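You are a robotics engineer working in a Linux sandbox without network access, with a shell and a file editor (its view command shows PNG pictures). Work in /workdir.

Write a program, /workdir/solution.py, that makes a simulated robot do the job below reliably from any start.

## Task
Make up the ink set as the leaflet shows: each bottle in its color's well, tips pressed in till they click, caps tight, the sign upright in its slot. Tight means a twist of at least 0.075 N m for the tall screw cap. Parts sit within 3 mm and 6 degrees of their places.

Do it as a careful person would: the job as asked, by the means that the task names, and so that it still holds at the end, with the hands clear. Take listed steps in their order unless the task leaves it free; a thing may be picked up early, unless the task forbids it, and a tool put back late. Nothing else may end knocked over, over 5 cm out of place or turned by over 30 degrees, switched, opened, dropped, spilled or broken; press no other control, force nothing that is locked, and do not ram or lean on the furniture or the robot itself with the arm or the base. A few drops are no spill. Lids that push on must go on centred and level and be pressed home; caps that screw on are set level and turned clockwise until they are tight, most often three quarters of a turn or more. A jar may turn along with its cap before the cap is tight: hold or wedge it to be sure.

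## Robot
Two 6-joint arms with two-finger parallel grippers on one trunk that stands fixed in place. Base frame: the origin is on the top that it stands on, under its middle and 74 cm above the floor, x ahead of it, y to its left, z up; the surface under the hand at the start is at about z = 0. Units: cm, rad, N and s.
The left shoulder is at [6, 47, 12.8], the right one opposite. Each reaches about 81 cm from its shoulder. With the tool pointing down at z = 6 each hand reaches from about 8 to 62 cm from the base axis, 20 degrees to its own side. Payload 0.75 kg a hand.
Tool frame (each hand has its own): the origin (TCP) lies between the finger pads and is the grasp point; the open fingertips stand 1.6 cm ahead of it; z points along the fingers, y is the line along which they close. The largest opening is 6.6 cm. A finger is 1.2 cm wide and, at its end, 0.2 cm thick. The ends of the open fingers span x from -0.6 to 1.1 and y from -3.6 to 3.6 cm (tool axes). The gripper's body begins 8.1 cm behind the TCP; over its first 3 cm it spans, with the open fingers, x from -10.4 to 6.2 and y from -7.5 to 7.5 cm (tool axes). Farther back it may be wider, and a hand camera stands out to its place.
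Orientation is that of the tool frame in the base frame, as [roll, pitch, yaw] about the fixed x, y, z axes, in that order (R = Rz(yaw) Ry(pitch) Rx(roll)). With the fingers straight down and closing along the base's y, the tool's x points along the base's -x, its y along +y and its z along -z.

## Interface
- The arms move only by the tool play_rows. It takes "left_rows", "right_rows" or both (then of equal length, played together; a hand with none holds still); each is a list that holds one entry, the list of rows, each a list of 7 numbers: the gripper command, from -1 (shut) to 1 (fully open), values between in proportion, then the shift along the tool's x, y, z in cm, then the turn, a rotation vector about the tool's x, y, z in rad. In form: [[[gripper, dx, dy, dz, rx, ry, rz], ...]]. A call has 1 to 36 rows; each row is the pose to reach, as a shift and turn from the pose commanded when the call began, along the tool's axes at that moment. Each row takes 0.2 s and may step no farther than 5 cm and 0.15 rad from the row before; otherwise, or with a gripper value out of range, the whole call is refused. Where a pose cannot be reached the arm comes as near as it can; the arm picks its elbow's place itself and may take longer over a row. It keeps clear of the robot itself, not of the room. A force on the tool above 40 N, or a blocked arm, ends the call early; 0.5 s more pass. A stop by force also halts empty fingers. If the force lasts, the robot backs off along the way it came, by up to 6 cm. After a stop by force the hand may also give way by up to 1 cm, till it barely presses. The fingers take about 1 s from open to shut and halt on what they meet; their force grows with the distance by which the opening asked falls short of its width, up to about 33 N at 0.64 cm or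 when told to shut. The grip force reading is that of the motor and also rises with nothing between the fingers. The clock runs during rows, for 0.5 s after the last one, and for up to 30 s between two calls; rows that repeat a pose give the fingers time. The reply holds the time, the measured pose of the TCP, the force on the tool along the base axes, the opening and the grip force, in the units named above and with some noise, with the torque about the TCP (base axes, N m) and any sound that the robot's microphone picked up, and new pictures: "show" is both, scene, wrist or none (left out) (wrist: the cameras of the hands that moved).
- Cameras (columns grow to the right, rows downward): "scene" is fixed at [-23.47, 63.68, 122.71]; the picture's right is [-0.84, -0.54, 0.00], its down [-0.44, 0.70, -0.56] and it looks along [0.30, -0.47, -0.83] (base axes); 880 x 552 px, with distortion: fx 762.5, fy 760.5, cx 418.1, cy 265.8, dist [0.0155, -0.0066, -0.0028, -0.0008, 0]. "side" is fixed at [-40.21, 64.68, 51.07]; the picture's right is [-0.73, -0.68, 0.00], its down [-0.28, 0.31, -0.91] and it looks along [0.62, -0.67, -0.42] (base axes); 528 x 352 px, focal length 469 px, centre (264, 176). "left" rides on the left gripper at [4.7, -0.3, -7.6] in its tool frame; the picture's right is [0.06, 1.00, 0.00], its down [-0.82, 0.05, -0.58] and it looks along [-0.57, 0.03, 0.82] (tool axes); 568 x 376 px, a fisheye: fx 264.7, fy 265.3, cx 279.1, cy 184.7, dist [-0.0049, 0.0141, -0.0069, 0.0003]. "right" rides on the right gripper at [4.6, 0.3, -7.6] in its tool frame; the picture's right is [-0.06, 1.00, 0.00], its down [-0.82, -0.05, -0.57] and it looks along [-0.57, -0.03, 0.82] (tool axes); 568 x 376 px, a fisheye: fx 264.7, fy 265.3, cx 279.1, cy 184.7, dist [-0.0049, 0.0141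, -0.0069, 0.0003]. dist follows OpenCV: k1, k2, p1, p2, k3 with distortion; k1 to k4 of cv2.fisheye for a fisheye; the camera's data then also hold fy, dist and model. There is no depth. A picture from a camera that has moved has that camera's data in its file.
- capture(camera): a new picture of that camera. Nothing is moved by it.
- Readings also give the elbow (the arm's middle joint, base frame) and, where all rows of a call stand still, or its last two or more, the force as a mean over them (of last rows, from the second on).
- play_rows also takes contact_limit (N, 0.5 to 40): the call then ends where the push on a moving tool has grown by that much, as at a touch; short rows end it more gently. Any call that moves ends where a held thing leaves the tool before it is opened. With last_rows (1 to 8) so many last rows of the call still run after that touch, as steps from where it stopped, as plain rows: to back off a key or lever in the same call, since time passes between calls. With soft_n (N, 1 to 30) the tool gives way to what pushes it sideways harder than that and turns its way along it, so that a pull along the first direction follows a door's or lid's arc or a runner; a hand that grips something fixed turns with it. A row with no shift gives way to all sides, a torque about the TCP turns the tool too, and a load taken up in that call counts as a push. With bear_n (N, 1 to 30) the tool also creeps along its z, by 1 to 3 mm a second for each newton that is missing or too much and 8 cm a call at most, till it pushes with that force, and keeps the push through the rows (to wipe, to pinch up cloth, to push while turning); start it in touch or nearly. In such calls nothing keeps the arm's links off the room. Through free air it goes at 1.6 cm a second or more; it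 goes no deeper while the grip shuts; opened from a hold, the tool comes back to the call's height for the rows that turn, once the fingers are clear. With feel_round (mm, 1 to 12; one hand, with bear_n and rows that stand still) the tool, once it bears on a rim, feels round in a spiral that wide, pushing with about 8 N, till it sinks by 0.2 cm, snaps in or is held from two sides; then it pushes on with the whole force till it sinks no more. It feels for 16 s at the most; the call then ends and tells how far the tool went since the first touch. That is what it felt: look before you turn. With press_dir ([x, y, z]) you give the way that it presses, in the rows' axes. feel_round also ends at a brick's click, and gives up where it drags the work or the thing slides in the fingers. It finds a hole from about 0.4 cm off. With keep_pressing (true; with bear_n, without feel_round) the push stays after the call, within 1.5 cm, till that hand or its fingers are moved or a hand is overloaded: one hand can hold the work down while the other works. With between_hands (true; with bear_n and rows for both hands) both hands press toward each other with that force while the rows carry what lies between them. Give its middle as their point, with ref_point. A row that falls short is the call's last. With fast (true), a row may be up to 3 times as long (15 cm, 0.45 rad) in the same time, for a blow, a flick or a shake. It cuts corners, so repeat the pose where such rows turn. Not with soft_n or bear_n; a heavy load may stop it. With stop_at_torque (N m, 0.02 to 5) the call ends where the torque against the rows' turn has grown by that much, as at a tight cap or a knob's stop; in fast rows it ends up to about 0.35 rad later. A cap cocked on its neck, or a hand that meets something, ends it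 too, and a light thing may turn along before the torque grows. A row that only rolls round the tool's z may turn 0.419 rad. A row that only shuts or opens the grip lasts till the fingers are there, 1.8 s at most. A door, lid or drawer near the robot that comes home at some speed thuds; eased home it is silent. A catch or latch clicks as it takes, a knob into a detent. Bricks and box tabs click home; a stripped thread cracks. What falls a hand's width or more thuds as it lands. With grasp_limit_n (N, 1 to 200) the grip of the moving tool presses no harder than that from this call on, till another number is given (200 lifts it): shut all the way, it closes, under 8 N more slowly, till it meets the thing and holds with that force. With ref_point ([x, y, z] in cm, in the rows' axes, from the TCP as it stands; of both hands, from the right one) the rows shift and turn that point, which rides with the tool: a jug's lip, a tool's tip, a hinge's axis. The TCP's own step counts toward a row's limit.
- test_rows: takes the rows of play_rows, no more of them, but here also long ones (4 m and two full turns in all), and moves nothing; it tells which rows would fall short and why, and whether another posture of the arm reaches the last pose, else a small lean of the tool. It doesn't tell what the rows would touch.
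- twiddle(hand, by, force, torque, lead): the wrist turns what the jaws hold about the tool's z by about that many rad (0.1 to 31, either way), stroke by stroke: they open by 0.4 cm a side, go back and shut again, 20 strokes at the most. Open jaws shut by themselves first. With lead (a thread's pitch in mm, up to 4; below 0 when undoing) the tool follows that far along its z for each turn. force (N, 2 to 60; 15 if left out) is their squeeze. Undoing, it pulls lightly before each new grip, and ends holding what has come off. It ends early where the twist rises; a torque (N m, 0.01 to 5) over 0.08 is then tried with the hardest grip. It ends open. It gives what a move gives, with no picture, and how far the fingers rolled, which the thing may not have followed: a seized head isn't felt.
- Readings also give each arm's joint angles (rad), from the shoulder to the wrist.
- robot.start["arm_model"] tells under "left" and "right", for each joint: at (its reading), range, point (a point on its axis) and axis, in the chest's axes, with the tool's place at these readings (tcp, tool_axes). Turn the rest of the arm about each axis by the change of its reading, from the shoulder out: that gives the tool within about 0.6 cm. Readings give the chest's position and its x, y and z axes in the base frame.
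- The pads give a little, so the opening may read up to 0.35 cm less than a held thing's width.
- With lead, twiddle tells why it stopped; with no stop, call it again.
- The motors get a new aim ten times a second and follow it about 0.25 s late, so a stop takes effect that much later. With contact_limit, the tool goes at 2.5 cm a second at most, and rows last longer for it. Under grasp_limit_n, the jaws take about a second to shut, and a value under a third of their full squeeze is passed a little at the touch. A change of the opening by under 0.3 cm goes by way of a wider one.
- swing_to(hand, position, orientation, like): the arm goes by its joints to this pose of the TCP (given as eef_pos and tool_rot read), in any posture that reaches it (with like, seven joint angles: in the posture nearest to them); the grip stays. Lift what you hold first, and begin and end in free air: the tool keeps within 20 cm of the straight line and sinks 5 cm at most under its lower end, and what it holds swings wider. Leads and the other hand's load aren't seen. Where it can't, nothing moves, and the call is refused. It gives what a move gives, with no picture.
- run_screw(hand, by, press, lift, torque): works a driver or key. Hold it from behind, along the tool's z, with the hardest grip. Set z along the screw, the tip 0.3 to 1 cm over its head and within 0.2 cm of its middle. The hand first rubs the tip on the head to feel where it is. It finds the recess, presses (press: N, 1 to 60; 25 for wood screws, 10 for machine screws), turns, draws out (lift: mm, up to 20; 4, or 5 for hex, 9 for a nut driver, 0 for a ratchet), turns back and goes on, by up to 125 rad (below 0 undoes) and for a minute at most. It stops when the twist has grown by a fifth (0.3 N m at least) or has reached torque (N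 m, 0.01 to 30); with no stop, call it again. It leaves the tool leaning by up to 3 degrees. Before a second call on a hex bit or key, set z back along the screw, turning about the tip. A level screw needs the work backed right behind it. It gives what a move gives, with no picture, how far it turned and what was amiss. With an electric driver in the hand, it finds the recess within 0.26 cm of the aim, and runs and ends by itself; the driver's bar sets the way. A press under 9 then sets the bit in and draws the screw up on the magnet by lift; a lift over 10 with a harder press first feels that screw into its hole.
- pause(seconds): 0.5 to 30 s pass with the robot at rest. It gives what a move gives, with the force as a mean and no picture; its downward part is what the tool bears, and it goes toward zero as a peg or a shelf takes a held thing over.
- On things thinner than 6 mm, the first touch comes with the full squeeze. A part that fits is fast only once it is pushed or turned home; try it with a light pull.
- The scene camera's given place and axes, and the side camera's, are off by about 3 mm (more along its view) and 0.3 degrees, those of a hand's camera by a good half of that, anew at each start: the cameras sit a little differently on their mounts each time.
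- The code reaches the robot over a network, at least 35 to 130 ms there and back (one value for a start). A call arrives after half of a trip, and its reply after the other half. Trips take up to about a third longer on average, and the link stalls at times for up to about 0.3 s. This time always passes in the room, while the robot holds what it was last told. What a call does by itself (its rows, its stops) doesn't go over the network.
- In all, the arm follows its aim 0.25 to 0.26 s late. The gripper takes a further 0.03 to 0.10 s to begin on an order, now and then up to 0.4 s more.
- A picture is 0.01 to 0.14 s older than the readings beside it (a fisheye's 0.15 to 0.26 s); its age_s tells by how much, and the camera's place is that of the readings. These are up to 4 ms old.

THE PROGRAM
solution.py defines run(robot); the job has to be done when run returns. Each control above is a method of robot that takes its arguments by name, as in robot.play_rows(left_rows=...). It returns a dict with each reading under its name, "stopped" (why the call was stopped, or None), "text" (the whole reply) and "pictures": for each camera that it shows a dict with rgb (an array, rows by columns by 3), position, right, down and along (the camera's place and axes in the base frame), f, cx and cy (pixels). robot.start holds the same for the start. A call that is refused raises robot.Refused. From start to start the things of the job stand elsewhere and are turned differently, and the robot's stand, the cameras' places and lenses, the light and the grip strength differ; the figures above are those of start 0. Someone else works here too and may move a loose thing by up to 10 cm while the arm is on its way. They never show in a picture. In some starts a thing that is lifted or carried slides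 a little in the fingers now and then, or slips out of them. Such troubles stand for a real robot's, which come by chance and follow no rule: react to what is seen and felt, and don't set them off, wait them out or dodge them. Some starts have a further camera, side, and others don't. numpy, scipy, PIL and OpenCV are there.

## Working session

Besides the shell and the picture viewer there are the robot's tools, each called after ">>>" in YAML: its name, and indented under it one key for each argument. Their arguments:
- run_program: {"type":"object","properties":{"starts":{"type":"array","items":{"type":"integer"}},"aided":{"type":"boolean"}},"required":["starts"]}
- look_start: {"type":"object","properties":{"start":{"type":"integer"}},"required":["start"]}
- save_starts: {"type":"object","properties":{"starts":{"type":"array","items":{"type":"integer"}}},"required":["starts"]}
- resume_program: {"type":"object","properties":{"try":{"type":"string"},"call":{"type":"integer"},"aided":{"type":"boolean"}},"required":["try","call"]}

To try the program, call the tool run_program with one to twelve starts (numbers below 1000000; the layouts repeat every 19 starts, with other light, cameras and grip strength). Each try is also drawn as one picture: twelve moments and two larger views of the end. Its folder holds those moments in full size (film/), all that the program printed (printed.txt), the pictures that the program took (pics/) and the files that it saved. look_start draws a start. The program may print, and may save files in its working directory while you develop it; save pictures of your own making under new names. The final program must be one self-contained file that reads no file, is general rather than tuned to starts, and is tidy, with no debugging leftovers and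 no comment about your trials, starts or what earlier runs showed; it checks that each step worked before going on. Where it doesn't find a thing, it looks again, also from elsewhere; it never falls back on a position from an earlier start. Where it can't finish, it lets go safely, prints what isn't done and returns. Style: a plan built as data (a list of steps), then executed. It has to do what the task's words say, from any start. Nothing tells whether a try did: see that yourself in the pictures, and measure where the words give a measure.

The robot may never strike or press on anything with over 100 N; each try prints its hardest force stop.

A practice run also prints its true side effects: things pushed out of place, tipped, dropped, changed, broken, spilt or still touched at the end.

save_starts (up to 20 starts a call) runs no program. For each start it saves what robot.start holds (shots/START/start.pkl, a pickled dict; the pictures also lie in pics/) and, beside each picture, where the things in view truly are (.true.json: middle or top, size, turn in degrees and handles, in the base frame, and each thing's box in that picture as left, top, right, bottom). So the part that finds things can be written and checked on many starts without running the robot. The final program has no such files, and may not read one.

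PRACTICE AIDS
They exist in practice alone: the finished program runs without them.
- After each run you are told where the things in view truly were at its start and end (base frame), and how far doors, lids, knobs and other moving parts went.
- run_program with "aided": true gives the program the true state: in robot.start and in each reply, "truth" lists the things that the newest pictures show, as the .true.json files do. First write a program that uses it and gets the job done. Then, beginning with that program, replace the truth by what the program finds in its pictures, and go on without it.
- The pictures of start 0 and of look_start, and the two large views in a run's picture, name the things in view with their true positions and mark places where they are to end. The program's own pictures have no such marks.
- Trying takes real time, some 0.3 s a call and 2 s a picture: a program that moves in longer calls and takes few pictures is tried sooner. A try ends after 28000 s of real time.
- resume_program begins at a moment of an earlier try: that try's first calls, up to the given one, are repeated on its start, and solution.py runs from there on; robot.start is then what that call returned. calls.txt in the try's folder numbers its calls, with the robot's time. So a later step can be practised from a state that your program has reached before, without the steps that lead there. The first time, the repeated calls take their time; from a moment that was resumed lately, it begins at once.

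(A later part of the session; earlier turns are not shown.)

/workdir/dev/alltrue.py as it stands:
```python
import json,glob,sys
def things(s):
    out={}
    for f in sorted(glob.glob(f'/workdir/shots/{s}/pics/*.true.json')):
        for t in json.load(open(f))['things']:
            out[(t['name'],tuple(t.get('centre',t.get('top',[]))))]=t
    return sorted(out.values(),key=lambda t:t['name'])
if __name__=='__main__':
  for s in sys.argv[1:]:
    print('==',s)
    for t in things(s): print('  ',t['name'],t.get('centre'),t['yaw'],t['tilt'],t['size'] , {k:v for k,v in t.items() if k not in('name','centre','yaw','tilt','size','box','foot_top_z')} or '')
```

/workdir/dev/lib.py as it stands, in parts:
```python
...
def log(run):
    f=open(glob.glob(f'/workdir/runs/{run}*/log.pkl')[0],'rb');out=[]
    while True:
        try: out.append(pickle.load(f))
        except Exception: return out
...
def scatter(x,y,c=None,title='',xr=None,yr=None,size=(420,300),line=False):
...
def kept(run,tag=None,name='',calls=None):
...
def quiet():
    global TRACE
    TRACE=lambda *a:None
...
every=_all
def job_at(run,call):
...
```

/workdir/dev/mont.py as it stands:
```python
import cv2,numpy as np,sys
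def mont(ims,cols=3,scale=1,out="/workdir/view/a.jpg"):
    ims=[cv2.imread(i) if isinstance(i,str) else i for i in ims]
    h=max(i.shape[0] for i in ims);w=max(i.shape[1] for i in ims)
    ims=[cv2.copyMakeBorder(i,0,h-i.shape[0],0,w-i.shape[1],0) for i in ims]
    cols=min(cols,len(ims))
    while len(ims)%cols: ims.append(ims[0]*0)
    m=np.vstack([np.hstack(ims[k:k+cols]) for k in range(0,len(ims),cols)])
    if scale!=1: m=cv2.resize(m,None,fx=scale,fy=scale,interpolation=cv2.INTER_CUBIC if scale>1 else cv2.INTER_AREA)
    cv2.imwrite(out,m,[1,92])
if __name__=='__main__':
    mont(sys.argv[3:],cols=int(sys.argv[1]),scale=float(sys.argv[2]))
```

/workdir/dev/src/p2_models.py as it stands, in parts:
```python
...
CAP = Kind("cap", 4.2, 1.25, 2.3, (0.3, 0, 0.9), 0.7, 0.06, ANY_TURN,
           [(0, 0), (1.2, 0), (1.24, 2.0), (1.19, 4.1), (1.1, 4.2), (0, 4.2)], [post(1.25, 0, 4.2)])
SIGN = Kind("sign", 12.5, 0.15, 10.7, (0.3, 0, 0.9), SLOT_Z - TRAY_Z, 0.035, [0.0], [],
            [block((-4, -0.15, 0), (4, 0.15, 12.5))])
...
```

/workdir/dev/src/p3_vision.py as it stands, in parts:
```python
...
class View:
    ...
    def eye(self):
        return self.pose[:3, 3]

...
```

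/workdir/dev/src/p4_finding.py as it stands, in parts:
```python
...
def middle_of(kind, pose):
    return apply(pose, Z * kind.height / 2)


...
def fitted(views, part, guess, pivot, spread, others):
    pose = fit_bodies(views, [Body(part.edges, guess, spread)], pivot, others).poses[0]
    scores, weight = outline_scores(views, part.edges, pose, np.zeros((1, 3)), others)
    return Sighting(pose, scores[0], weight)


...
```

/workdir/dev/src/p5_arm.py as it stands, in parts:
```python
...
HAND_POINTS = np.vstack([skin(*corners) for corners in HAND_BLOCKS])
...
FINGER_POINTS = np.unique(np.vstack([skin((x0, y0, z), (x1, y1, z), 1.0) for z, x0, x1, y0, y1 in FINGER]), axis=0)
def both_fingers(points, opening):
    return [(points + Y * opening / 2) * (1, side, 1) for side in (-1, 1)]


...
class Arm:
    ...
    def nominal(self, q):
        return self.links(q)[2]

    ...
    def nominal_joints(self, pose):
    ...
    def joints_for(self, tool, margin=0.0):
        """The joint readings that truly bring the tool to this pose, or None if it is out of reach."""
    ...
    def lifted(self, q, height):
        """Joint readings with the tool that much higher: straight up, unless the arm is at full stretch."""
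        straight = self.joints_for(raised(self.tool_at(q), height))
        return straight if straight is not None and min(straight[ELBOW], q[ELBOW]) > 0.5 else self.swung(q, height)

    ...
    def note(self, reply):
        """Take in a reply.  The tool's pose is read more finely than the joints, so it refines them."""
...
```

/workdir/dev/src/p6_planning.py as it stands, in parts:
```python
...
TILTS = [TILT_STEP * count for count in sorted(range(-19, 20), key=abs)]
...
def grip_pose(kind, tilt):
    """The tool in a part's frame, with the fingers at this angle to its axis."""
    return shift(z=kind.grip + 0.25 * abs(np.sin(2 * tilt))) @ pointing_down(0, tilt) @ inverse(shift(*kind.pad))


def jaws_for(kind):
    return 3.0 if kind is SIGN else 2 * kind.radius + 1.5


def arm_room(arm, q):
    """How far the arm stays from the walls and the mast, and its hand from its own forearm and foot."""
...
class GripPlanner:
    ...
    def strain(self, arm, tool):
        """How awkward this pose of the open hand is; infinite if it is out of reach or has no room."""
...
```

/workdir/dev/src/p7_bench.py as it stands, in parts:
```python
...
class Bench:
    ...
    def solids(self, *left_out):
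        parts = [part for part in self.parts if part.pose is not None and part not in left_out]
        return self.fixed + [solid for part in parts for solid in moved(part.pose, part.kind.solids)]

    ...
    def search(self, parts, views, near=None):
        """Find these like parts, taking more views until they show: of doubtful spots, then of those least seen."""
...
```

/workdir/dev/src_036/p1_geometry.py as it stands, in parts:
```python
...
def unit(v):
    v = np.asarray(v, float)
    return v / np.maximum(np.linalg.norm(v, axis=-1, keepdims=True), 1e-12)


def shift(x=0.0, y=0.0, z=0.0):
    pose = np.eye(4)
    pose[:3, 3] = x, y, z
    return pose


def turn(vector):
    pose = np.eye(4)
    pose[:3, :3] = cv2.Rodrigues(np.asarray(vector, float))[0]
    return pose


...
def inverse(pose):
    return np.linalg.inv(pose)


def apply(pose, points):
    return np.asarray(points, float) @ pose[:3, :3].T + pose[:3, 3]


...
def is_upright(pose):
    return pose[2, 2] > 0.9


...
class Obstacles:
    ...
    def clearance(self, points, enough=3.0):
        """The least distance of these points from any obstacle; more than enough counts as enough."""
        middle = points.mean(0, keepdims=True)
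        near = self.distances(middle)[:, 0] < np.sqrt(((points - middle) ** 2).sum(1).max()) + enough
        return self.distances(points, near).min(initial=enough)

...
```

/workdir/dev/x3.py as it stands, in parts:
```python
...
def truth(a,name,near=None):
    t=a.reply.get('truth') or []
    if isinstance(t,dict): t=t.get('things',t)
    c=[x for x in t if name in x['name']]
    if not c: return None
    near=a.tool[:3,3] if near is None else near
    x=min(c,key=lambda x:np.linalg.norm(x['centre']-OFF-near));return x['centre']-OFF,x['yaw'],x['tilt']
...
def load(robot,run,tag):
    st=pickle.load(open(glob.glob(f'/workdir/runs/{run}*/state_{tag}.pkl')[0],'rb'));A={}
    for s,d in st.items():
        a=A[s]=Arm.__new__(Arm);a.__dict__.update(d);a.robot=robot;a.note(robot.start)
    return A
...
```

View /workdir/view/a.jpg

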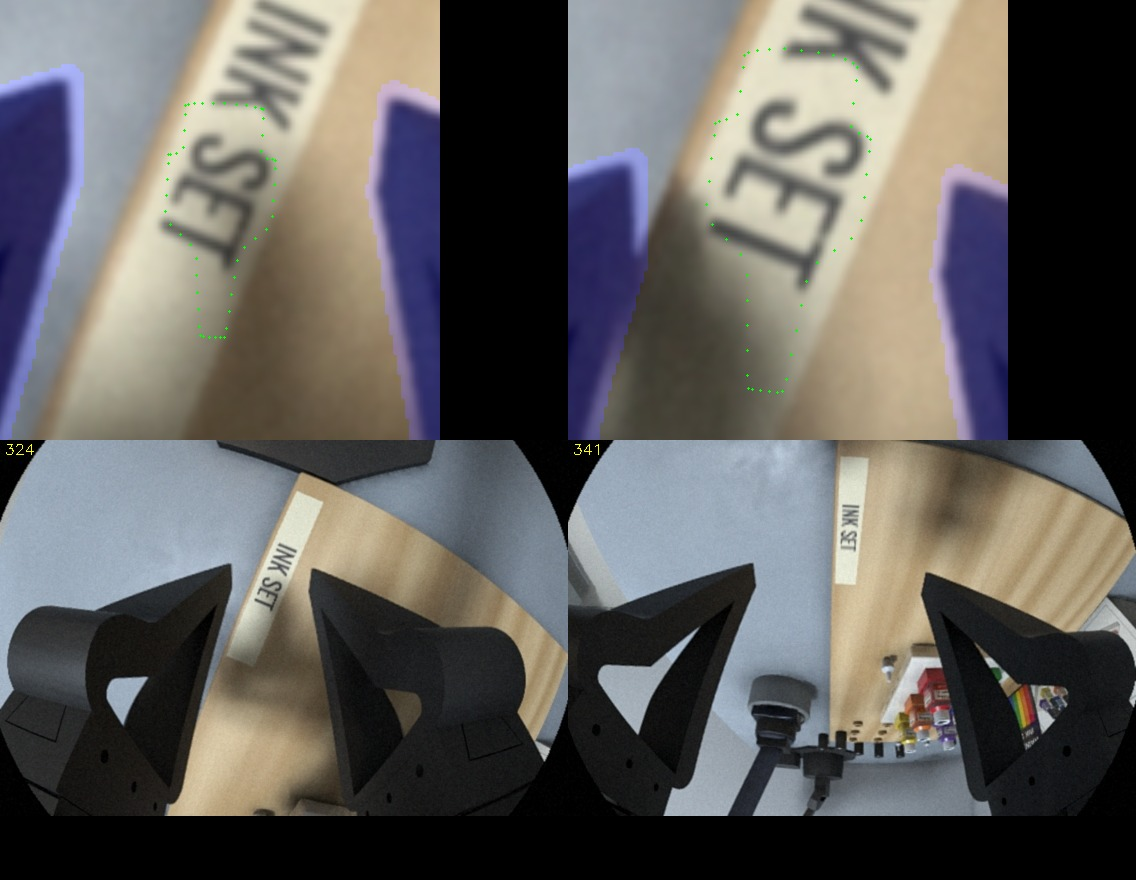

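```bash
cd /workdir/dev; grep "sighting cap\|PICK cap" ../runs/041_start116/trace.txt | sed -E 's/ +/ /g' | cut -c1-150 | head -16; cat > t42.py <<'E'
from lib import *
job=job_at('041_start116',712)
cap=[c for c in job.caps if not c.fitted][0];print(cap.pose,cap.middle)
P=GripPlanner(job.arms,CAP,job.solids(cap),[]);arm=job.arms[1]
for tilt in sorted(TILTS):
  for spin in CAP.spins:
    one=cap.pose@turn(Z*spin)
    if abs(one[2,1])>.25: continue
    tool=one@grip_pose(CAP,tilt)
    if tool[2,2]>-.3: continue
    q=arm.joints_for(tool,0.06)
    if q is None: print(round(np.degrees(tilt)),round(spin,1),'reach',arm.nominal_joints(inverse(arm.base)@tool));continue
    body=apply(tool,HAND_POINTS);f=apply(tool,np.vstack(both_fingers(FINGER_POINTS,jaws_for(CAP))))
    print(round(np.degrees(tilt)),round(spin,1),round(tool[2,2],2),q,np.array([P.floors.clearance(f),P.floors.clearance(body),P.things.clearance(f,1.5),P.things.clearance(body,2)-.5,arm_room(arm,q)-1.8,arm_room(arm,arm.lifted(q,6))]),round(P.strain(arm,tool),2))
E
python t42.py; grep -h "PICK cap.* L " ../runs/0*_start{2,21,40,59,78}/trace.txt | sed -E 's/ +/ /g' | tail
```

```text
[33 78s] sighting cap [ 21.07 -24.67 1.21] L False 0.91 29 err[-0.3 0.3 0.1] tilt 90/89
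[33 78s] sighting cap [ -1.1 -20.1 3.28] U False 0.89 35 err?
[33 78s] sighting cap [ -9.98 -36.35 2.07] U False 0.85 26 err?
[33 78s] sighting cap [-19.13 -23.81 2.08] U False 0.83 23 err[-0.3 -0.1 -0.2] tilt 0/0
[33 78s] sighting cap [ -4.95 -34.84 1.23] L False 0.78 26 err[-0.5 -0.4 0.3] tilt 90/89
[33 78s] sighting cap [ -4.95 -34.83 1.23] L False 0.74 26 err[-0.5 -0.3 0.3] tilt 90/89
[47 154s] sighting cap [ 10.7 -19.83 3.26] U False 0.9 35 err[ 0. -0.3 -0.4] tilt 0/0
[47 154s] sighting cap [ -4.97 -34.76 1.23] L True 0.88 63 err[-0.7 0.4 0.3] tilt 90/89
[47 154s] sighting cap [ 21.07 -24.7 1.21] L True 0.81 48 err[-0.3 -0. 0.1] tilt 90/89
[438 686s] PICK cap right tilt 23 cost 2.62 [ 10.82 -19.84 3.26] U -> [3.39 7.02 8.72] U
[489 775s] PICK cap right tilt 23 cost 2.39 [ -0.87 -20.19 3.28] U -> [-3.38 7.02 8.72] U
[540 873s] PICK cap right tilt 7 cost 1.91 [-18.97 -23.97 2.08] U -> [ 3.41 -0.02 8.72] U
[595 971s] PICK cap right tilt -120 cost 1.75 [ -4.81 -34.81 1.23] L -> [ 1.9 -26. 2.45] L
[615 1002s] PICK cap right tilt -38 cost 3.11 [ 4. -26. 2.45] L -> [-3.39 -0. 8.72] U
[663 1092s] PICK cap right tilt -7 cost 1.83 [ -9.72 -36.45 2.07] U -> [ 3.46 -7.01 8.72] U
[717 1182s] sighting cap [ 19.6 -23.05 1.25] L False 0.33 3 err[-15. 16.5 0.5] tilt 90/89
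[[  0.      0.091   0.996  19.147]
 [ -0.      0.996  -0.091 -24.356]
 [ -1.      0.      0.      1.214]
 [  0.      0.      0.      1.   ]] [ 21.239 -24.548   1.214]
-142 3.1 -0.61 [ 0.884  0.44   2.029 -1.48   0.712 -0.905] [ 0.373 -3.71   0.04   1.5    3.2    5.   ] inf
-135 3.1 -0.71 [ 0.845  0.409  1.982 -1.232  0.631 -1.172] [ 0.345 -1.824  0.057  1.5    3.2    5.   ] inf
-127 3.1 -0.79 [ 0.803  0.394  1.923 -0.936  0.603 -1.483] [0.331 0.093 0.076 1.5   3.2   5.   ] inf
-120 3.1 -0.87 [ 0.759  0.396  1.852 -0.64   0.633 -1.788] [ 0.332  2.009 -0.115  1.5    3.2    5.   ] inf
-112 3.1 -0.92 [ 0.716  0.413  1.771 -0.392  0.712 -2.04 ] [ 0.349  3.    -0.137  1.5    3.2    5.   ] inf
-105 3.1 -0.97 [ 0.674  0.444  1.682 -0.204  0.825 -2.228] [ 0.38   3.    -0.235  1.429  3.2    5.   ] inf
-97 3.1 -0.99 [ 0.634  0.488  1.583 -0.064  0.958 -2.361] [ 0.425  3.    -0.231  0.51   3.2    5.   ] inf
-90 3.1 -1.0 [ 0.596  0.544  1.477  0.043  1.103 -2.455] [ 0.484  3.    -0.295 -0.457  3.2    5.   ] inf
-82 3.1 -0.99 [ 0.56   0.614  1.357  0.127  1.257 -2.519] [ 0.41   3.    -0.243 -0.797  3.2    4.624] inf
-75 3.1 -0.97 [ 0.528  0.696  1.227  0.198  1.417 -2.561] [ 0.349  3.    -0.292 -0.793  2.56   3.973] inf
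-68 3.1 -0.92 [ 0.499  0.788  1.084  0.262  1.581 -2.582] [ 0.303  3.    -0.127 -0.677 -0.068  1.768] inf
-60 3.1 -0.87 [ 0.473  0.892  0.925  0.325  1.75  -2.584] [ 0.272  3.    -0.288 -0.371 -2.553 -0.717] inf
-52 3.1 -0.79 [ 0.452  1.014  0.738  0.395  1.929 -2.562] [ 0.258  3.    -0.289 -1.817 -4.849 -3.013] inf
-45 3.1 reach [ 0.459  1.1    0.635  0.442  2.066 -2.502]
-37 3.1 reach [ 0.443  1.352  0.196  0.606  2.335 -2.341]
-30 3.1 reach [ 0.43   1.389  0.196  0.711  2.402 -2.288]
-22 3.1 reach [ 0.42   1.427  0.196  0.827  2.464 -2.222]
22 0.0 reach [0.418 1.436 0.196 0.818 2.46  0.908]
30 0.0 reach [0.428 1.397 0.196 0.703 2.398 0.842]
37 0.0 reach [0.44  1.36  0.196 0.6   2.33  0.791]
45 0.0 reach [0.455 1.134 0.581 0.444 2.085 0.645]
52 0.0 -0.79 [0.449 1.035 0.705 0.386 1.938 0.578] [ 0.331  1.293 -0.288 -3.997 -5.168 -3.331] inf
60 0.0 -0.87 [0.47  0.909 0.899 0.315 1.756 0.556] [ 0.332  3.    -0.287 -3.306 -2.9   -1.064] inf
68 0.0 -0.92 [0.495 0.802 1.062 0.252 1.586 0.558] [ 0.349  3.    -0.298 -2.311 -0.438  1.397] inf
75 0.0 -0.97 [0.524 0.709 1.206 0.188 1.422 0.58 ] [ 0.38   3.    -0.26  -1.031  2.173  4.008] inf
82 0.0 -0.99 [0.556 0.626 1.338 0.117 1.262 0.621] [ 0.425  3.    -0.229 -0.797  3.2    5.   ] inf
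90 0.0 -1.0 [0.591 0.554 1.46  0.032 1.108 0.687] [ 0.484  3.    -0.254 -0.457  3.2    5.   ] inf
97 0.0 -0.99 [ 0.628  0.496  1.567 -0.074  0.964  0.78 ] [ 0.41   3.    -0.214  0.51   3.2    5.   ] inf
105 0.0 -0.97 [ 0.668  0.45   1.667 -0.214  0.832  0.913] [ 0.349  3.    -0.259  0.969  3.2    5.   ] inf
112 0.0 -0.92 [ 0.71   0.417  1.758 -0.401  0.72   1.099] [ 0.303  3.    -0.047  1.051  3.2    5.   ] inf
120 0.0 -0.87 [ 0.753  0.398  1.84  -0.645  0.642  1.348] [ 0.272  3.    -0.189  1.13   3.2    5.   ] inf
127 0.0 -0.79 [ 0.797  0.394  1.912 -0.936  0.612  1.649] [0.258 2.69  0.083 1.5   3.2   5.   ] inf
135 0.0 -0.71 [ 0.839  0.406  1.973 -1.229  0.639  1.956] [0.26  1.429 0.063 1.5   3.2   5.   ] inf
142 0.0 -0.61 [ 0.879  0.435  2.022 -1.474  0.718  2.221] [0.278 0.143 0.043 1.5   3.2   5.   ] inf
[655 1680s] PICK cap right tilt 53 cost 3.87 [ 12.09 -17.67 2.43] L -> [ 10. -20. 1.2] U
[879 2203s] PICK cap right tilt -112 cost 1.42 [-19.99 -16.76 1.23] L -> [ 1.9 -20. 2.45] L
[899 2240s] PICK cap right tilt -38 cost 3.17 [ 4. -20. 2.45] L -> [-3.36 0.06 8.72] U
[691 1132s] PICK cap right tilt 135 cost 3.31 [ 21.15 -24.71 1.22] L -> [ 12. -26.1 2.45] L
[714 1168s] PICK cap right tilt -38 cost 3.48 [ 12. -24. 2.45] L -> [-3.38 0. 8.72] U
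[764 1267s] PICK cap right tilt -120 cost 1.72 [ -4.86 -34.86 1.23] L -> [ 1.9 -26. 2.45] L
[785 1298s] PICK cap right tilt -38 cost 2.96 [ 4. -26. 2.45] L -> [ 3.44 -6.95 8.72] U
```

```bash
cd /workdir/dev; cat t28.py; grep -n "^def \|^class \|^    def " src/p3_vision.py; sed -n '/^def fit_bodies/,/^def [a-z_]*(/p' src/p3_vision.py; sed -n '/^def place_view/,/^def [a-z_]*(/p' src/p3_vision.py; nproc
```

```text
import glob,re,sys,numpy as np
for d in sorted(glob.glob('/workdir/runs/'+sys.argv[1]+'*')):
    n=0;out=[]
    try: L=open(d+'/trace.txt').read().splitlines()
    except: continue
    for i,l in enumerate(L):
        if 'inhand' in l and 'sign' not in l:
            n+=1;m=re.findall(r'err\[(.*?)\] tilt (\d+)/(\d+)',l)
            if not m: continue
            e=np.array(m[0][0].split(),float);dt=abs(int(m[0][1])-int(m[0][2]))
            if np.linalg.norm(e)>2.6 or dt>3 or 'SLID' in L[i+1]: out.append(re.sub(r'\s+',' ',l.replace('np.float64','').replace("'",''))[:210]+(' SLID' if 'SLID' in L[i+1] else ''))
    if out: print(d.split('/')[-1],n,len(out));print('\n'.join('   '+x for x in out[:int(sys.argv[2])]))
5:class View:
8:    def __init__(self, picture, pose, balance, solids=()):
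21:    def eye(self):
25:    def grain(self):
32:    def project(self, points):
48:    def scale(self, points):
52:    def blockers(self, others):
56:    def sees(self, points, blockers):
62:    def whiten(self):
72:    def cover(self, outline):
80:def camera_pose(picture):
87:def sample(image, pixels):
96:def to_hsv(rgb):
102:def has_hue(rgb, hue, width, saturation):
107:def hue_direction(hue):
112:def is_pale(rgb):
116:def is_grey(rgb):
120:def is_wood(rgb):
124:def is_table(rgb):
128:def is_dark(rgb):
132:def is_black_or_gleaming(rgb):
136:def is_anything(rgb):
151:def edge_normals(points, along, outward, eye):
156:def find_edges(view, edges, pixels, directions, reach):
172:def fit_bodies(views, bodies, pivot, others=()):
208:def rectangle_edges(eye, corners, bottom, top, step, facing=1, sheen=0.0):
228:def board_edges(eye):
232:def tray_edges(eye):
243:def place_view(view, board, pivot, spread, others=(), slip=0.0):
256:def best_well_match(view, poses):
274:def finger_edges(opening):
275:    def model(eye):
288:def ring_edges(eye, radius, z, facing=1):
294:def meets_profile(profile, eye, points):
301:def profile_edges(profile, eye):
325:def box_edges(low, high, eye, step=0.25):
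342:def tip_edges(eye):
349:def cap_edges(eye):
356:def bottle_edges(colour):
357:    def inked(rgb):
360:    def model(eye):
377:def sign_edges(eye):
def fit_bodies(views, bodies, pivot, others=()):
    """Move bodies about a pivot, each by the same amounts of its twists, until their edges lie on the pictures'."""
    amounts = np.zeros(bodies[0].spread.shape[1])
    poses, prior = [body.pose for body in bodies], np.eye(len(amounts))
    sights = [(view, view.blockers(others)) for view in views]
    for narrowing in (1, 0.6, 0.35, 0.15, 0.05):
        rows, offsets, reaches, visible = [np.zeros((0, len(amounts)))], [[]], [[]], 0
        for (view, blockers), (body, pose) in itertools.product(sights, zip(bodies, poses)):
            middle = pivot + body.spread[:3] @ amounts
            for edges in body.model(apply(inverse(pose), view.eye)):
                points, normals = apply(pose, edges.points), edges.normals @ pose[:3, :3].T
                pixels = view.project(points)
                seen = view.sees(points, blockers)
                if not seen.any():
                    continue
                points, normals, pixels = points[seen], normals[seen], pixels[seen]
                slope = (view.project(points + 0.01 * normals) - pixels) / 0.01
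                row = np.c_[normals, np.cross(points - middle, normals)] @ body.spread
                row *= np.linalg.norm(slope, axis=1)[:, None]
                reach = 1.8 + narrowing * np.minimum(2.5 * np.linalg.norm(row, axis=1), 14)
                good, offset = find_edges(view, edges, pixels, unit(slope), reach)
                rows.append(row[good])
                offsets.append(offset[good])
                reaches.append(reach[good])
                visible += len(points)
        rows, reaches = np.vstack(rows), np.concatenate(reaches)
        goals = np.concatenate(offsets) + rows @ amounts
        for softness in (0.6, 0.4, 0.3, 0.3, 0.3):
            weighted = rows.T / (1 + ((goals - rows @ amounts) / (softness * reaches)) ** 2) ** 2
            information = prior + weighted @ rows
            amounts = np.linalg.solve(information, weighted @ goals)
        poses = [nudged(shift(*pivot), body.spread @ amounts) @ shift(*-pivot) @ body.pose for body in bodies]
    found, spread = int((np.abs(goals - rows @ amounts) < 1.2).sum()), bodies[0].spread
    return Fit(poses, spread @ np.linalg.solve(information, spread.T), found, found / max(visible, 1))


def rectangle_edges(eye, corners, bottom, top, step, facing=1, sheen=0.0):
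def place_view(view, board, pivot, spread, others=(), slip=0.0):
    """Correct a view's pose by the edges of the board and of the tray, which may have slid by slip (x, y, turn).

    Gives the fit and the tray's pose.
    """
    slides = slip * np.transpose([[*X, 0, 0, 0], [*Y, 0, 0, 0], [*np.cross(Z, pivot), *Z]])
    bodies = [Body(board_edges, board, np.c_[spread, 0 * slides]), Body(tray_edges, np.eye(4), np.c_[spread, slides])]
    fit = fit_bodies([view], bodies, pivot, others)
    correction = board @ inverse(fit.poses[0])
    view.pose = correction @ view.pose
    return fit, levelled(correction @ fit.poses[1])


def best_well_match(view, poses):
2
```

```bash
cd /workdir/dev; cat > t43.py <<'E'
from lib import *
quiet()
runs=sorted(x.split('/')[-1] for x in glob.glob('/workdir/runs/041_*')+glob.glob('/workdir/runs/036_*'))[int(sys.argv[1])::2]
out=[]
for r in runs:
    conf=[];n=0
    for k in kept(r):
        if k.part.kind is SIGN: continue
        if k.tag=='confirm': conf=(conf+[k])[-2:];n=0
        if k.tag=='inhand':
            n+=1
            if n>2 or not k.truth: continue
            v=k.views[0];tool=k.extra;m=middle_of(k.part.kind,k.before);ray=unit(m-v.eye)
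            e=(m-k.truth[0])@ray
            spread=np.kron(np.eye(2),tool[:3,:3])*[0.07,0.015,0.07,0.002,0.006,0.002]
            spread=np.c_[spread,np.r_[ray*0.25,0,0,0]]
            f=fitted([v],k.part,k.before,apply(tool,k.part.kind.pad),spread,[])
            s=(m-middle_of(k.part.kind,f.pose))@ray
            c=conf[-1];cm=middle_of(c.part.kind,c.after);cr=unit(cm-c.views[0].eye)
            sp=np.c_[np.diag([.06,.06,.03,0,0,.04]),np.r_[cr*.25,0,0,0]]
            g=fitted([x.views[0] for x in conf],c.part,c.after,cm,sp,c.extra)
            t=(cm-middle_of(c.part.kind,g.pose))@cr
            g1=fitted(c.views,c.part,c.after,cm,sp,c.extra)
            t1=(cm-middle_of(c.part.kind,g1.pose))@cr
            ec=(cm-c.truth[0])@cr if c.truth else np.nan
            out.append((r,k.n,k.part.kind.name,n,is_upright(c.after),e,s,t,t1,ec,(middle_of(k.part.kind,k.after)-k.truth[0])@ray))
pickle.dump(out,open(f'ray{sys.argv[1]}.pkl','wb'))
E
(OMP_NUM_THREADS=1 python t43.py 0 & OMP_NUM_THREADS=1 python t43.py 1; wait); cat > t44.py <<'E'
from lib import *
D=pickle.load(open('ray0.pkl','rb'))+pickle.load(open('ray1.pkl','rb'))
ims=[]
for kind in('bottle','tip','cap'):
    d=[x for x in D if x[2]==kind];A=np.array([x[5:] for x in d])*10;c=[x[3] for x in d]
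    print(kind,len(d),np.nanmean(A,0),np.nanstd(A,0))
    for j,t in((1,'scale in hand'),(2,'two confirms'),(4,'true confirm err')): ims.append(scatter(A[:,0],A[:,j],c,kind+' '+t,(-6,6),(-6,6)))
mont(ims,3)
E
python t44.py
```

```text
bottle 258 [-0.569 -0.075  0.011  0.15  -0.047 -0.498] [1.674 1.476 1.083 1.445 0.707 1.648]
tip 204 [-0.146 -0.767 -0.142 -0.155 -0.01  -0.055] [1.233 1.146 1.122 0.889 1.241 1.209]
cap 154 [-0.521  0.123  0.192  0.219 -0.055 -0.46 ] [1.077 1.193 1.207 1.171 1.031 1.035]
```

View /workdir/view/a.jpg

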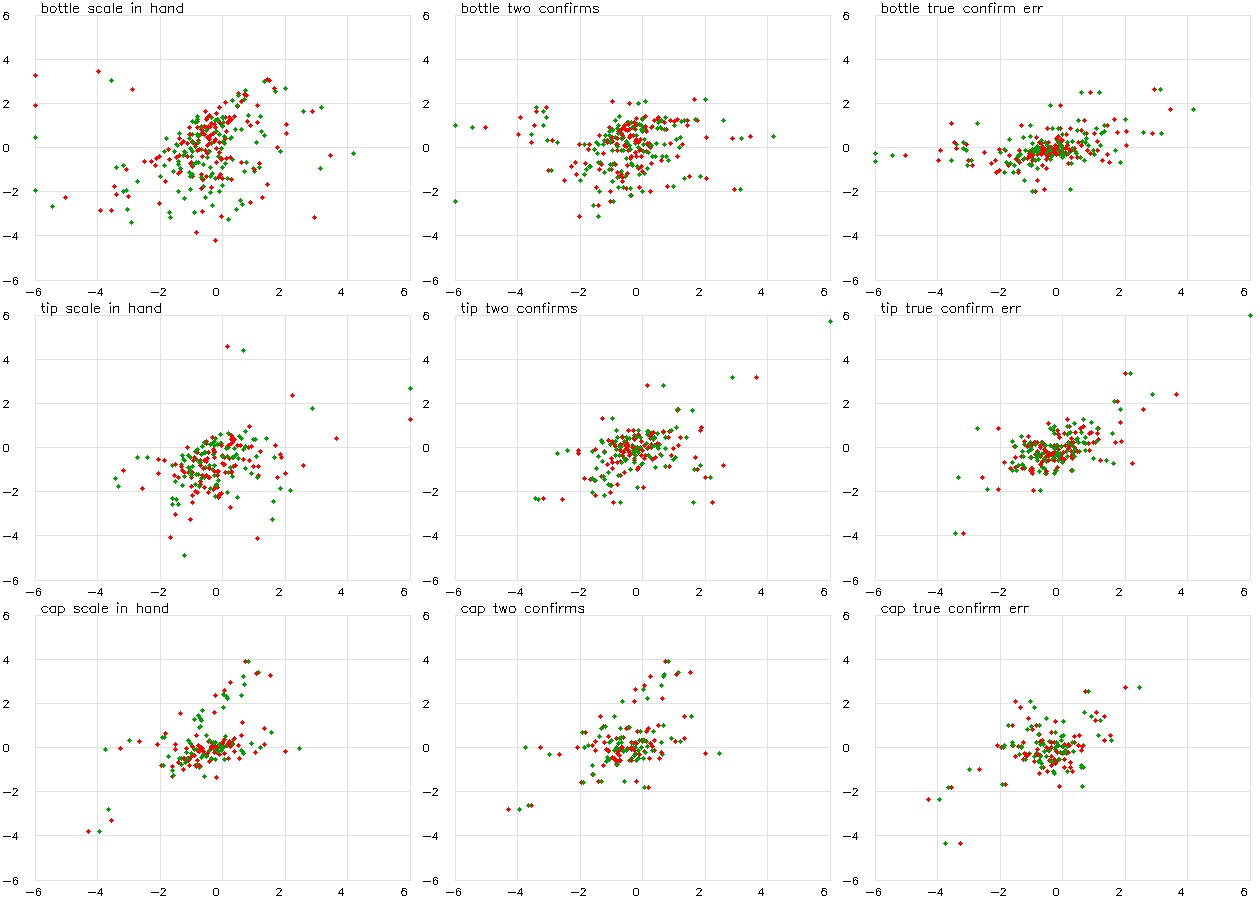

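```bash
cd /workdir/dev; cat > t45.py <<'E'
from lib import *
r,a,b=sys.argv[1],int(sys.argv[2]),int(sys.argv[3]);side=sys.argv[4]
job=job_at(r,a);arm=job.arms[side=='right'];cmd=None
for i,(n,kw,rep) in enumerate(every(f'/workdir/runs/{r}/log.pkl')):
    if i>b: break
    if side+'_opening' not in rep: continue
    if cmd is None or rep.get('stopped') and side+'_rows' in kw: arm.note(rep);cmd=arm.nominal(arm.q);last=i
    elif side+'_rows' in kw:
        row=np.array(kw[side+'_rows'][0][-1]);cmd=cmd@shift(*row[1:4])@turn(row[4:])
    if i>=a:
        arm.note(rep);aim=arm.nominal_joints(cmd)
        print(i,last,len(kw.get(side+'_rows',[[]])[0]),round(rep['t'],1),arm.q,((arm.q-aim)*1000).round(0),[k for k in rep if not k.startswith(('left','right','chest')) and k not in('t','text','stopped','pictures','truth')],round(arm_room(arm,arm.q),1))
E
python t45.py 041_start126 733 752 right
```

```text
733 0 1 1126.4 [ 1.119 -0.09   2.401  0.037  0.933 -0.042] [-11.  -7.  -7.   1.   6. -11.] ['wall'] 5.0
734 0 5 1128.0 [ 1.125 -0.206  2.313  0.04   1.136 -0.037] [-5. 23. -0.  1.  0. -5.] ['wall'] 5.0
735 0 19 1132.5 [ 0.979  0.628  0.843 -0.029  1.54  -2.54 ] [ -2.   8. -14.   9.  11.  -2.] ['wall'] 4.1
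736 0 1 1133.4 [ 0.98   0.628  0.843 -0.031  1.54  -2.541] [ -2.   8. -14.   8.  12.  -3.] ['wall'] 4.1
737 0 4 1135.1 [ 0.979  0.614  0.961 -0.03   1.415 -2.531] [ -1.  63. -46.   3.  29.  -6.] ['wall'] 4.6
738 0 1 1135.9 [ 0.979  0.613  0.962 -0.03   1.415 -2.531] [ -1.  62. -46.   3.  29.  -6.] ['wall'] 4.6
739 0 2 1137.2 [ 0.976  0.612  0.997 -0.032  1.407 -2.533] [ -4.   8. -11.   9.   2.  -9.] ['wall'] 4.6
740 0 2 1138.2 [ 0.975  0.613  0.999 -0.022  1.382 -2.534] [-5. 11. -9.  6.  6. -9.] ['wall'] 4.7
741 0 2 1139.3 [ 0.975  0.613  0.998 -0.021  1.395 -2.533] [ -5.  10. -10.   6.  10.  -9.] ['wall'] 4.7
742 0 2 1140.3 [ 0.974  0.613  0.997 -0.021  1.384 -2.534] [ -5.  11. -11.   7.  10. -10.] ['wall'] 4.7
743 0 2 1141.4 [ 0.975  0.613  0.998 -0.023  1.385 -2.534] [ -5.  11. -10.   4.   1.  -9.] ['wall'] 4.7
744 0 1 1142.3 [ 0.975  0.614  1.008 -0.02   1.386 -2.533] [ -4.   6. -27.   9.   7.  -5.] ['wall'] 4.7
745 0 1 1143.1 [ 0.974  0.614  1.008 -0.019  1.386 -2.534] [ -4.  -0. -25.   8.   8.  -5.] ['wall'] 4.7
746 0 1 1144.0 [ 0.975  0.614  1.01  -0.02   1.384 -2.533] [ -4.  -8. -29.   3.   4.  -4.] ['wall'] 4.7
747 0 1 1144.8 [ 0.978  0.613  1.024 -0.018  1.383 -2.532] [ -1.  30. -20.   9.   5.  -4.] ['wall'] 4.7
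748 0 4 1146.3 [ 0.979  0.599  0.993 -0.028  1.411 -2.533] [ -7.  51. -14.  13.   9. -12.] ['wall'] 4.6
749 0 1 1147.1 [ 0.979  0.598  0.991 -0.029  1.414 -2.533] [ -6.  51. -17.  12.  11. -12.] ['wall'] 4.6
750 0 2 1148.4 [ 0.975  0.606  0.978 -0.034  1.408 -2.535] [ -1.   9. -16.   7.  19.  -3.] ['wall'] 4.6
751 0 2 1149.5 [ 0.975  0.617  0.971 -0.031  1.406 -2.536] [ -1.  12. -24.   3.  21.  -3.] ['wall'] 4.7
752 0 2 1150.5 [ 0.975  0.617  0.973 -0.03   1.391 -2.536] [ -2.   6. -22.   3.   7.  -3.] ['wall'] 4.7
```

```bash
cd /workdir/dev; cat > t46.py <<'E'
from lib import *
import re
A=[]
for f in sorted(glob.glob('/workdir/runs/041_*/trace.txt')+glob.glob('/workdir/runs/036_*/trace.txt')):
    stray=0;first=None;prev='';el=1;m0=0
    for l in open(f):
        v=[np.array(x.replace(',',' ').split(),float) for x in re.findall(r'\[([-\d. ,]+)\]',l)]
        if ' travel ' in l: el=v[0][2]
        if ' follow ' in l:
            n=int(l.split('follow')[1].split()[1])
            if n==1 and 'settle' in prev: stray+=v[0][2]
            else: stray=0;m0=v[0][2]
        if ' push ' in l and 'push' not in prev: first=(stray,v[0][2],np.linalg.norm(v[1]),el,m0,v[0][3],v[0][4],v[0][0])
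        if 'LOWERED' in l and first: A.append(first+(('bottle' in l)+2*('tip' in l)+3*('cap' in l),))
        if '!' not in l: prev=l
A=np.array(A);print(len(A),np.percentile(A[:,2],[50,90,97,99]))
c=A[:,-1]
mont([scatter(A[:,0],A[:,1],c,'elbow move in push vs stray'),scatter(A[:,3],A[:,0],c,'stray vs elbow'),scatter(A[:,1],A[:,2],c,'lateral vs elbow move'),scatter(A[:,4],A[:,0],c,'stray vs last miss'),scatter(A[:,5],A[:,2],c,'lateral vs forearm'),scatter(A[:,6],A[:,2],c,'lateral vs wrist')],3)
E
python t46.py
```

```text
556 [0.545 1.303 1.753 2.155]
```

View /workdir/view/a.jpg

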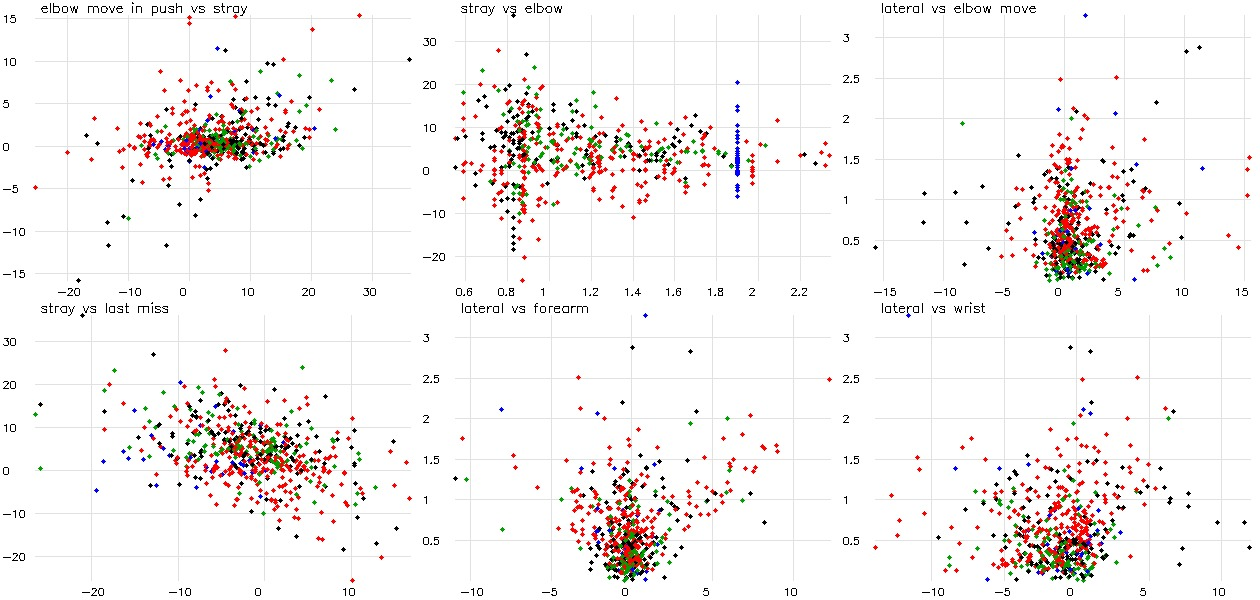

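```bash
cd /workdir/dev; cat > t47.py <<'E'
import re,glob,numpy as np,collections
for kind in('cap','tip'):
  C=collections.Counter();n=0
  for f in sorted(glob.glob('/workdir/runs/041_*/trace.txt')+glob.glob('/workdir/runs/036_*/trace.txt')):
    P=[]
    for l in open(f):
        m=re.search(r'push (\S+) N (\S+)',l)
        if m: P.append((float(m[1]),float(m[2])))
        elif 'settle' in l: P=[]
        if 'LOWERED '+kind in l and '[0. 0. 0.]' not in l:
            end=P[-1][0];before=[N for s,N in P if s<end-0.3];C[int(max(before,default=0)//2*2)]+=1
            if max(before,default=0)>4 and n<8: n+=1;print(kind,P)
            if kind=='tip': C['max',int(max(N for s,N in P)//3*3)]+=1
  print(kind,sorted(C.items(),key=str))
E
python t47.py; sed -n '/^class Obstacles/,$p' src/p1*.py; sed -n 50,78p src/p3*.py; sed -n '/^def tip_edges/,$p' src/p3*.py; cat harness.py | head -70
```

```text
cap [(0.32, 0.0), (0.41, 4.2), (0.96, 2.6), (0.97, 9.1)]
cap [(0.05, 0.9), (0.25, 3.0), (0.52, 5.1), (0.84, 6.2), (0.88, 9.3)]
cap [(0.26, 1.1), (0.44, 4.1), (0.92, 4.7), (0.94, 8.8)]
cap [(0.08, 2.5), (0.09, 6.5), (0.76, 5.1), (0.76, 9.6)]
cap [(0.23, 2.2), (0.25, 7.2), (0.87, 9.2)]
cap [(0.06, 1.7), (0.07, 3.8), (0.09, 6.8), (0.78, 7.3), (0.78, 10.5)]
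cap [(0.19, 1.1), (0.26, 4.4), (0.86, 3.5), (0.86, 7.3), (0.86, 11.2)]
cap [(0.18, 1.9), (0.25, 4.6), (0.79, 3.0), (0.81, 5.7), (0.82, 8.6)]
cap [(0, 91), (2, 23), (4, 6), (6, 4)]
tip [(0.14, 2.2), (0.33, 5.1), (0.51, 8.5), (0.88, 9.3)]
tip [(0.29, 0.6), (0.41, 5.9), (0.57, 9.9), (0.95, 10.9)]
tip [(0.23, 1.3), (0.26, 3.3), (0.34, 6.1), (0.5, 8.5), (0.8, 11.0)]
tip [(0.33, 1.1), (0.39, 4.4), (0.5, 7.1), (0.67, 9.4), (1.14, 8.0)]
tip [(0.11, 2.5), (0.29, 4.9), (0.46, 7.5), (0.56, 10.7), (0.87, 11.5)]
tip [(0.17, 1.7), (0.3, 4.3), (0.48, 7.2), (0.58, 11.0), (1.02, 13.6)]
tip [(0.15, 2.7), (0.28, 7.4), (0.47, 10.9), (0.84, 12.3)]
tip [(0.28, 2.0), (0.49, 5.9), (0.69, 10.3), (0.99, 14.6)]
tip [(('max', 12), 38), (('max', 15), 5), (('max', 6), 8), (('max', 9), 66), (0, 1), (10, 43), (12, 9), (14, 3), (2, 1), (4, 4), (6, 11), (8, 45)]
class Obstacles:
    """Blocks and posts that things must keep clear of and that cameras cannot see through."""

    def __init__(self, solids):
        self.frames = inverse(np.array([solid.pose for solid in solids]))
        self.half = np.array([solid.half for solid in solids])[:, :, None]
        self.round = np.array([solid.round for solid in solids])[:, None]

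    def local(self, points, chosen=slice(None)):
        return self.frames[chosen, :3, :3] @ points.T + self.frames[chosen, :3, 3:]

    def distances(self, points, chosen=slice(None)):
        local, half = np.abs(self.local(points, chosen)), self.half[chosen]
        x, y, z = np.moveaxis(local - half, 1, 0)
        x = np.where(self.round[chosen], np.sqrt(local[:, 0] ** 2 + local[:, 1] ** 2) - half[:, 0], x)
        y = np.where(self.round[chosen], -np.inf, y)
        outside = np.sqrt(sum(np.maximum(gap, 0) ** 2 for gap in (x, y, z)))
        return outside + np.minimum(np.maximum(np.maximum(x, y), z), 0)

    def clearance(self, points, enough=3.0):
        """The least distance of these points from any obstacle; more than enough counts as enough."""
        middle = points.mean(0, keepdims=True)
        near = self.distances(middle)[:, 0] < np.sqrt(((points - middle) ** 2).sum(1).max()) + enough
        return self.distances(points, near).min(initial=enough)

    def hide(self, eye, points):
        start = self.local(eye[None])
        ray = self.local(points) - start + 1e-9
        first, second = (-self.half - start) / ray, (self.half - start) / ray
        enters, leaves = np.minimum(first, second).max(1), np.maximum(first, second).min(1)
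        nearest = np.clip(-(start * ray)[:, :2].sum(1) / (ray[:, :2] ** 2).sum(1), enters, np.minimum(leaves, 1))
        passes = self.round & (((start + nearest[:, None] * ray)[:, :2] ** 2).sum(1) > self.half[:, 0] ** 2)
        return ((enters < leaves) & (enters > 0) & (enters < 1) & ~passes).any(0)


        return self.focal[0] / np.linalg.norm(points - self.eye, axis=-1)

    def blockers(self, others):
        solids = self.solids + list(others)
        return Obstacles(solids) if solids else None

    def sees(self, points, blockers):
        seen = sample(self.free, self.project(points)) > 0.9
        if blockers:
            seen[seen] = ~blockers.hide(self.eye, points[seen])
        return seen

    def whiten(self):
        """Take out the camera's colour cast by the white of the tray.  Gives the gains used."""
        lanes = [(x, y) for x in (-6.3, 0) for y in np.arange(-10, 10.1, 0.5)]
        lanes += [(x, y) for y in (-9.8, -3.5, 3.5, 9.8) for x in np.arange(-6.5, 6.1, 0.5)]
        colours = sample(self.image, self.project(np.c_[lanes, np.full(len(lanes), TRAY_Z)]))
        colours = colours[is_pale(colours) & (colours.min(1) > 70) & (colours.max(1) < 245)]
        white = np.median(colours, axis=0) if len(colours) > 15 else np.ones(3)
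        self.image *= white.mean() / white
        return white.mean() / white

    def cover(self, outline):
        """Rule out the part of the picture within a closed line of points."""
        dense = np.vstack([np.linspace(a, b, 12) for a, b in zip(outline, np.roll(outline, -1, 0))])
        polygon = [np.round(self.project(dense)).astype(np.int32)]
        cv2.fillPoly(self.free, polygon, 0)
        cv2.polylines(self.free, polygon, True, 0, 3)

def tip_edges(eye):
    outlines = [profile_edges(TIP.profile, eye)]
    if unit(eye)[2] > 0.3:
        outlines.append(profile_edges([(0, 2.0), *TIP.profile[-3:]], eye))  # the nozzle before the collar
    return [Edges(*map(np.vstack, zip(*outlines)), ANY_CHANGE, is_grey, is_anything)]


def cap_edges(eye):
    """Seen nearly along its axis the cap's wall mirrors what is behind it, and only its top shows."""
    end_on = unit(eye - CAP.radius * unit(eye * (1, 1, 0)))[2] > 0.993
    profile = [(0, 4.0), (1.19, 4.0), *CAP.profile[-3:]] if end_on else CAP.profile
    return [Edges(*profile_edges(profile, eye), -LIGHTER, is_black_or_gleaming, is_anything)]


def bottle_edges(colour):
    def inked(rgb):
        return has_hue(rgb, colour.hue, colour.width + 4, 0.2)

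    def model(eye):
        tint = hue_direction(colour.hue)
        points, normals = box_edges((-1.27, -1.27, 0.15), (1.27, 1.27, 3.9), eye)
        clear = ~meets_profile([(1.2, 4.4), (0.9, 4.9), (0.9, 6.2)], eye, points + 0.1 * normals)
        edges = [Edges(points[clear], normals[clear], [tint, unit(tint - LIGHTER)], inked, is_anything),
                 Edges(*profile_edges(BOTTLE.profile, eye), ANY_CHANGE, is_grey, is_anything)]
        if unit(eye - Z * BOTTLE.height)[2] > 0.4:
            edges.append(Edges(*ring_edges(eye, 0.57, BOTTLE.height, -1), LIGHTER, is_grey, is_anything))
        for face in (turn(Z * spin) for spin in QUARTER_TURNS):
            own_eye = eye @ face[:3, :3]
            if unit(own_eye - (1.4, 0, 3.2))[0] > 0.25:
                points, normals = box_edges((1.34, -1.07, 2.67), (1.34, 1.07, 3.87), own_eye)
                edges.append(Edges(apply(face, points), apply(face, normals), [LIGHTER, -tint], is_grey, is_anything))
        return edges
    return model


def sign_edges(eye):
    points, normals = box_edges((-4, -0.15, 0), (4, 0.15, SIGN.height), eye)
    return [Edges(points, normals, -LIGHTER, is_dark, is_anything)]




# ---- development harness ----
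import pickle as _pk, time as _time, os as _os, re as _re, json as _json, glob as _glob, copy as _copy, traceback as _tb
np.set_printoptions(precision=2,suppress=True,linewidth=200)
cv2.setNumThreads(1)
class _Rec:
    def __init__(s,r):
        s._r=r;s.start=r.start;s.n=0;s.t=0;s.troubles=0;s.truth=[];s.hard={};s.f=open('log.pkl','wb');_pk.dump(('start',{},r.start),s.f)
    def __getattr__(s,name):
        a=getattr(s._r,name)
        if name=='Refused': return a
        def call(**kw):
            try: o=a(**kw)
            except Exception as e:
                s.n+=1;_pk.dump((name,kw,{'refused':str(e)}),s.f);s.f.flush();TRACE('REFUSED',name,e);raise
            s.n+=1;s.t=o.get('t',s.t);o['wall']=_time.time()
            for p in (o.get('pictures') or {}).values(): p['call']=s.n
            _pk.dump((name,kw,o),s.f);s.f.flush()
            if o.get('pictures'): s.truth=o.get('truth') or []
            odd={k:v for k,v in o.items() if v and k not in('text','t','wall','pictures','truth','taken','stops so far') and not k.startswith('stopped in') and not k.startswith(('left_','right_','chest')) and 'joints allow' not in k}
            for k in [k for k in odd if 'hardest' in k]:
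                if s.hard.get(k)==odd[k]: del odd[k]
                else: s.hard[k]=odd[k];print('PRESS',s.n,k,odd[k])
            if odd: TRACE('  !',name,odd)
            return o
        return call
_rec=None;_tf=None;_OFF=None
def TRACE(*a):
    print(f'[{_rec.n} {_rec.t:.0f}s]' if _rec else '',*a,file=_tf,flush=True)
    if a[0]=='TROUBLE': _rec.troubles+=1
    if a[0] in('STEP','search') and (_rec.troubles>=_MOST or _time.time()-_T0>_SECS): raise _Abort
class _Abort(Exception): pass
_T0=_time.time()
def ERROR(part,pose):
    m=middle_of(part.kind,pose);c=[t for t in _rec.truth if part.name in t['name']]
    if not c: return ''
    t=min(c,key=lambda t:np.linalg.norm(t['centre']-_OFF-m));e=m-(t['centre']-_OFF)
    return f"err{np.round(e*10,1)} tilt {np.degrees(lean(pose)):.0f}/{t['tilt']}" if np.linalg.norm(e)<3 else 'err?'
_vi=View.__init__
def _init(s,picture,pose,balance,solids=()): _vi(s,picture,pose,balance,solids);s.call=picture.get('call');s.balance=balance
View.__init__=_init
def KEEP(tag,part,views,before,after,extra):
    plain=lambda S:[tuple(x) for x in S]
    with open('keep.pkl','ab') as f:
        _pk.dump((tag,_rec.n,part.name,[(v.call,v.pose,v.balance,np.packbits(v.free>0),plain(v.solids)) for v in views],before,after,plain(extra) if isinstance(extra,list) else extra,
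                  [(t['centre']-_OFF,t['yaw'],t['tilt']) for t in _rec.truth if part.name in t['name']]),f)
    return ''
def CHECKPOINT(job,step):
    st=dict(n=_rec.n,goal=step.goal,base=job.base,more=dict(board=job.board),fixed=[tuple(x) for x in job.fixed],
        arms=[{k:v for k,v in a.__dict__.items() if k not in('robot','reply','part')} for a in job.arms],
        parts=[{k:v for k,v in p.__dict__.items() if k not in('kind','edges','contrast','sure')} for p in job.parts],on={k:job.parts.index(p) for k,p in job.on_bottle.items()})
    with open('states.pkl','ab') as f: _pk.dump(st,f)
    return f'cpu {_time.process_time():.0f}'
def _all(f):
    f=open(f,'rb')
    while True:
        try: yield _pk.load(f)
        except Exception: return
_run=run
def run(robot):
    global _rec,_tf,_OFF
    _tf=open('trace.txt','w');_rec=_Rec(robot);t=_time.time()
    s=int(_re.search(r'start(\d+)',_os.getcwd()).group(1))%19
    _OFF=np.array([29.4+[0,5,-5,5,5,5,5,-5,5,0,0,-5,5,-5,-5,5,0,-5,0][s],[0,-5,5,5,-5,5,5,0,0,0,5,5,5,5,5,0,5,5,0][s],0])
    try:
        if not(_RESUME or _ONLY): return _run(_rec)
        plan=make_plan()
        if _RESUME:
            d=_glob.glob(f'/workdir/runs/{_RESUME[0]}')[0];now=_rec.start;_rec.start=next(_all(d+'/log.pkl'))[2]
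```

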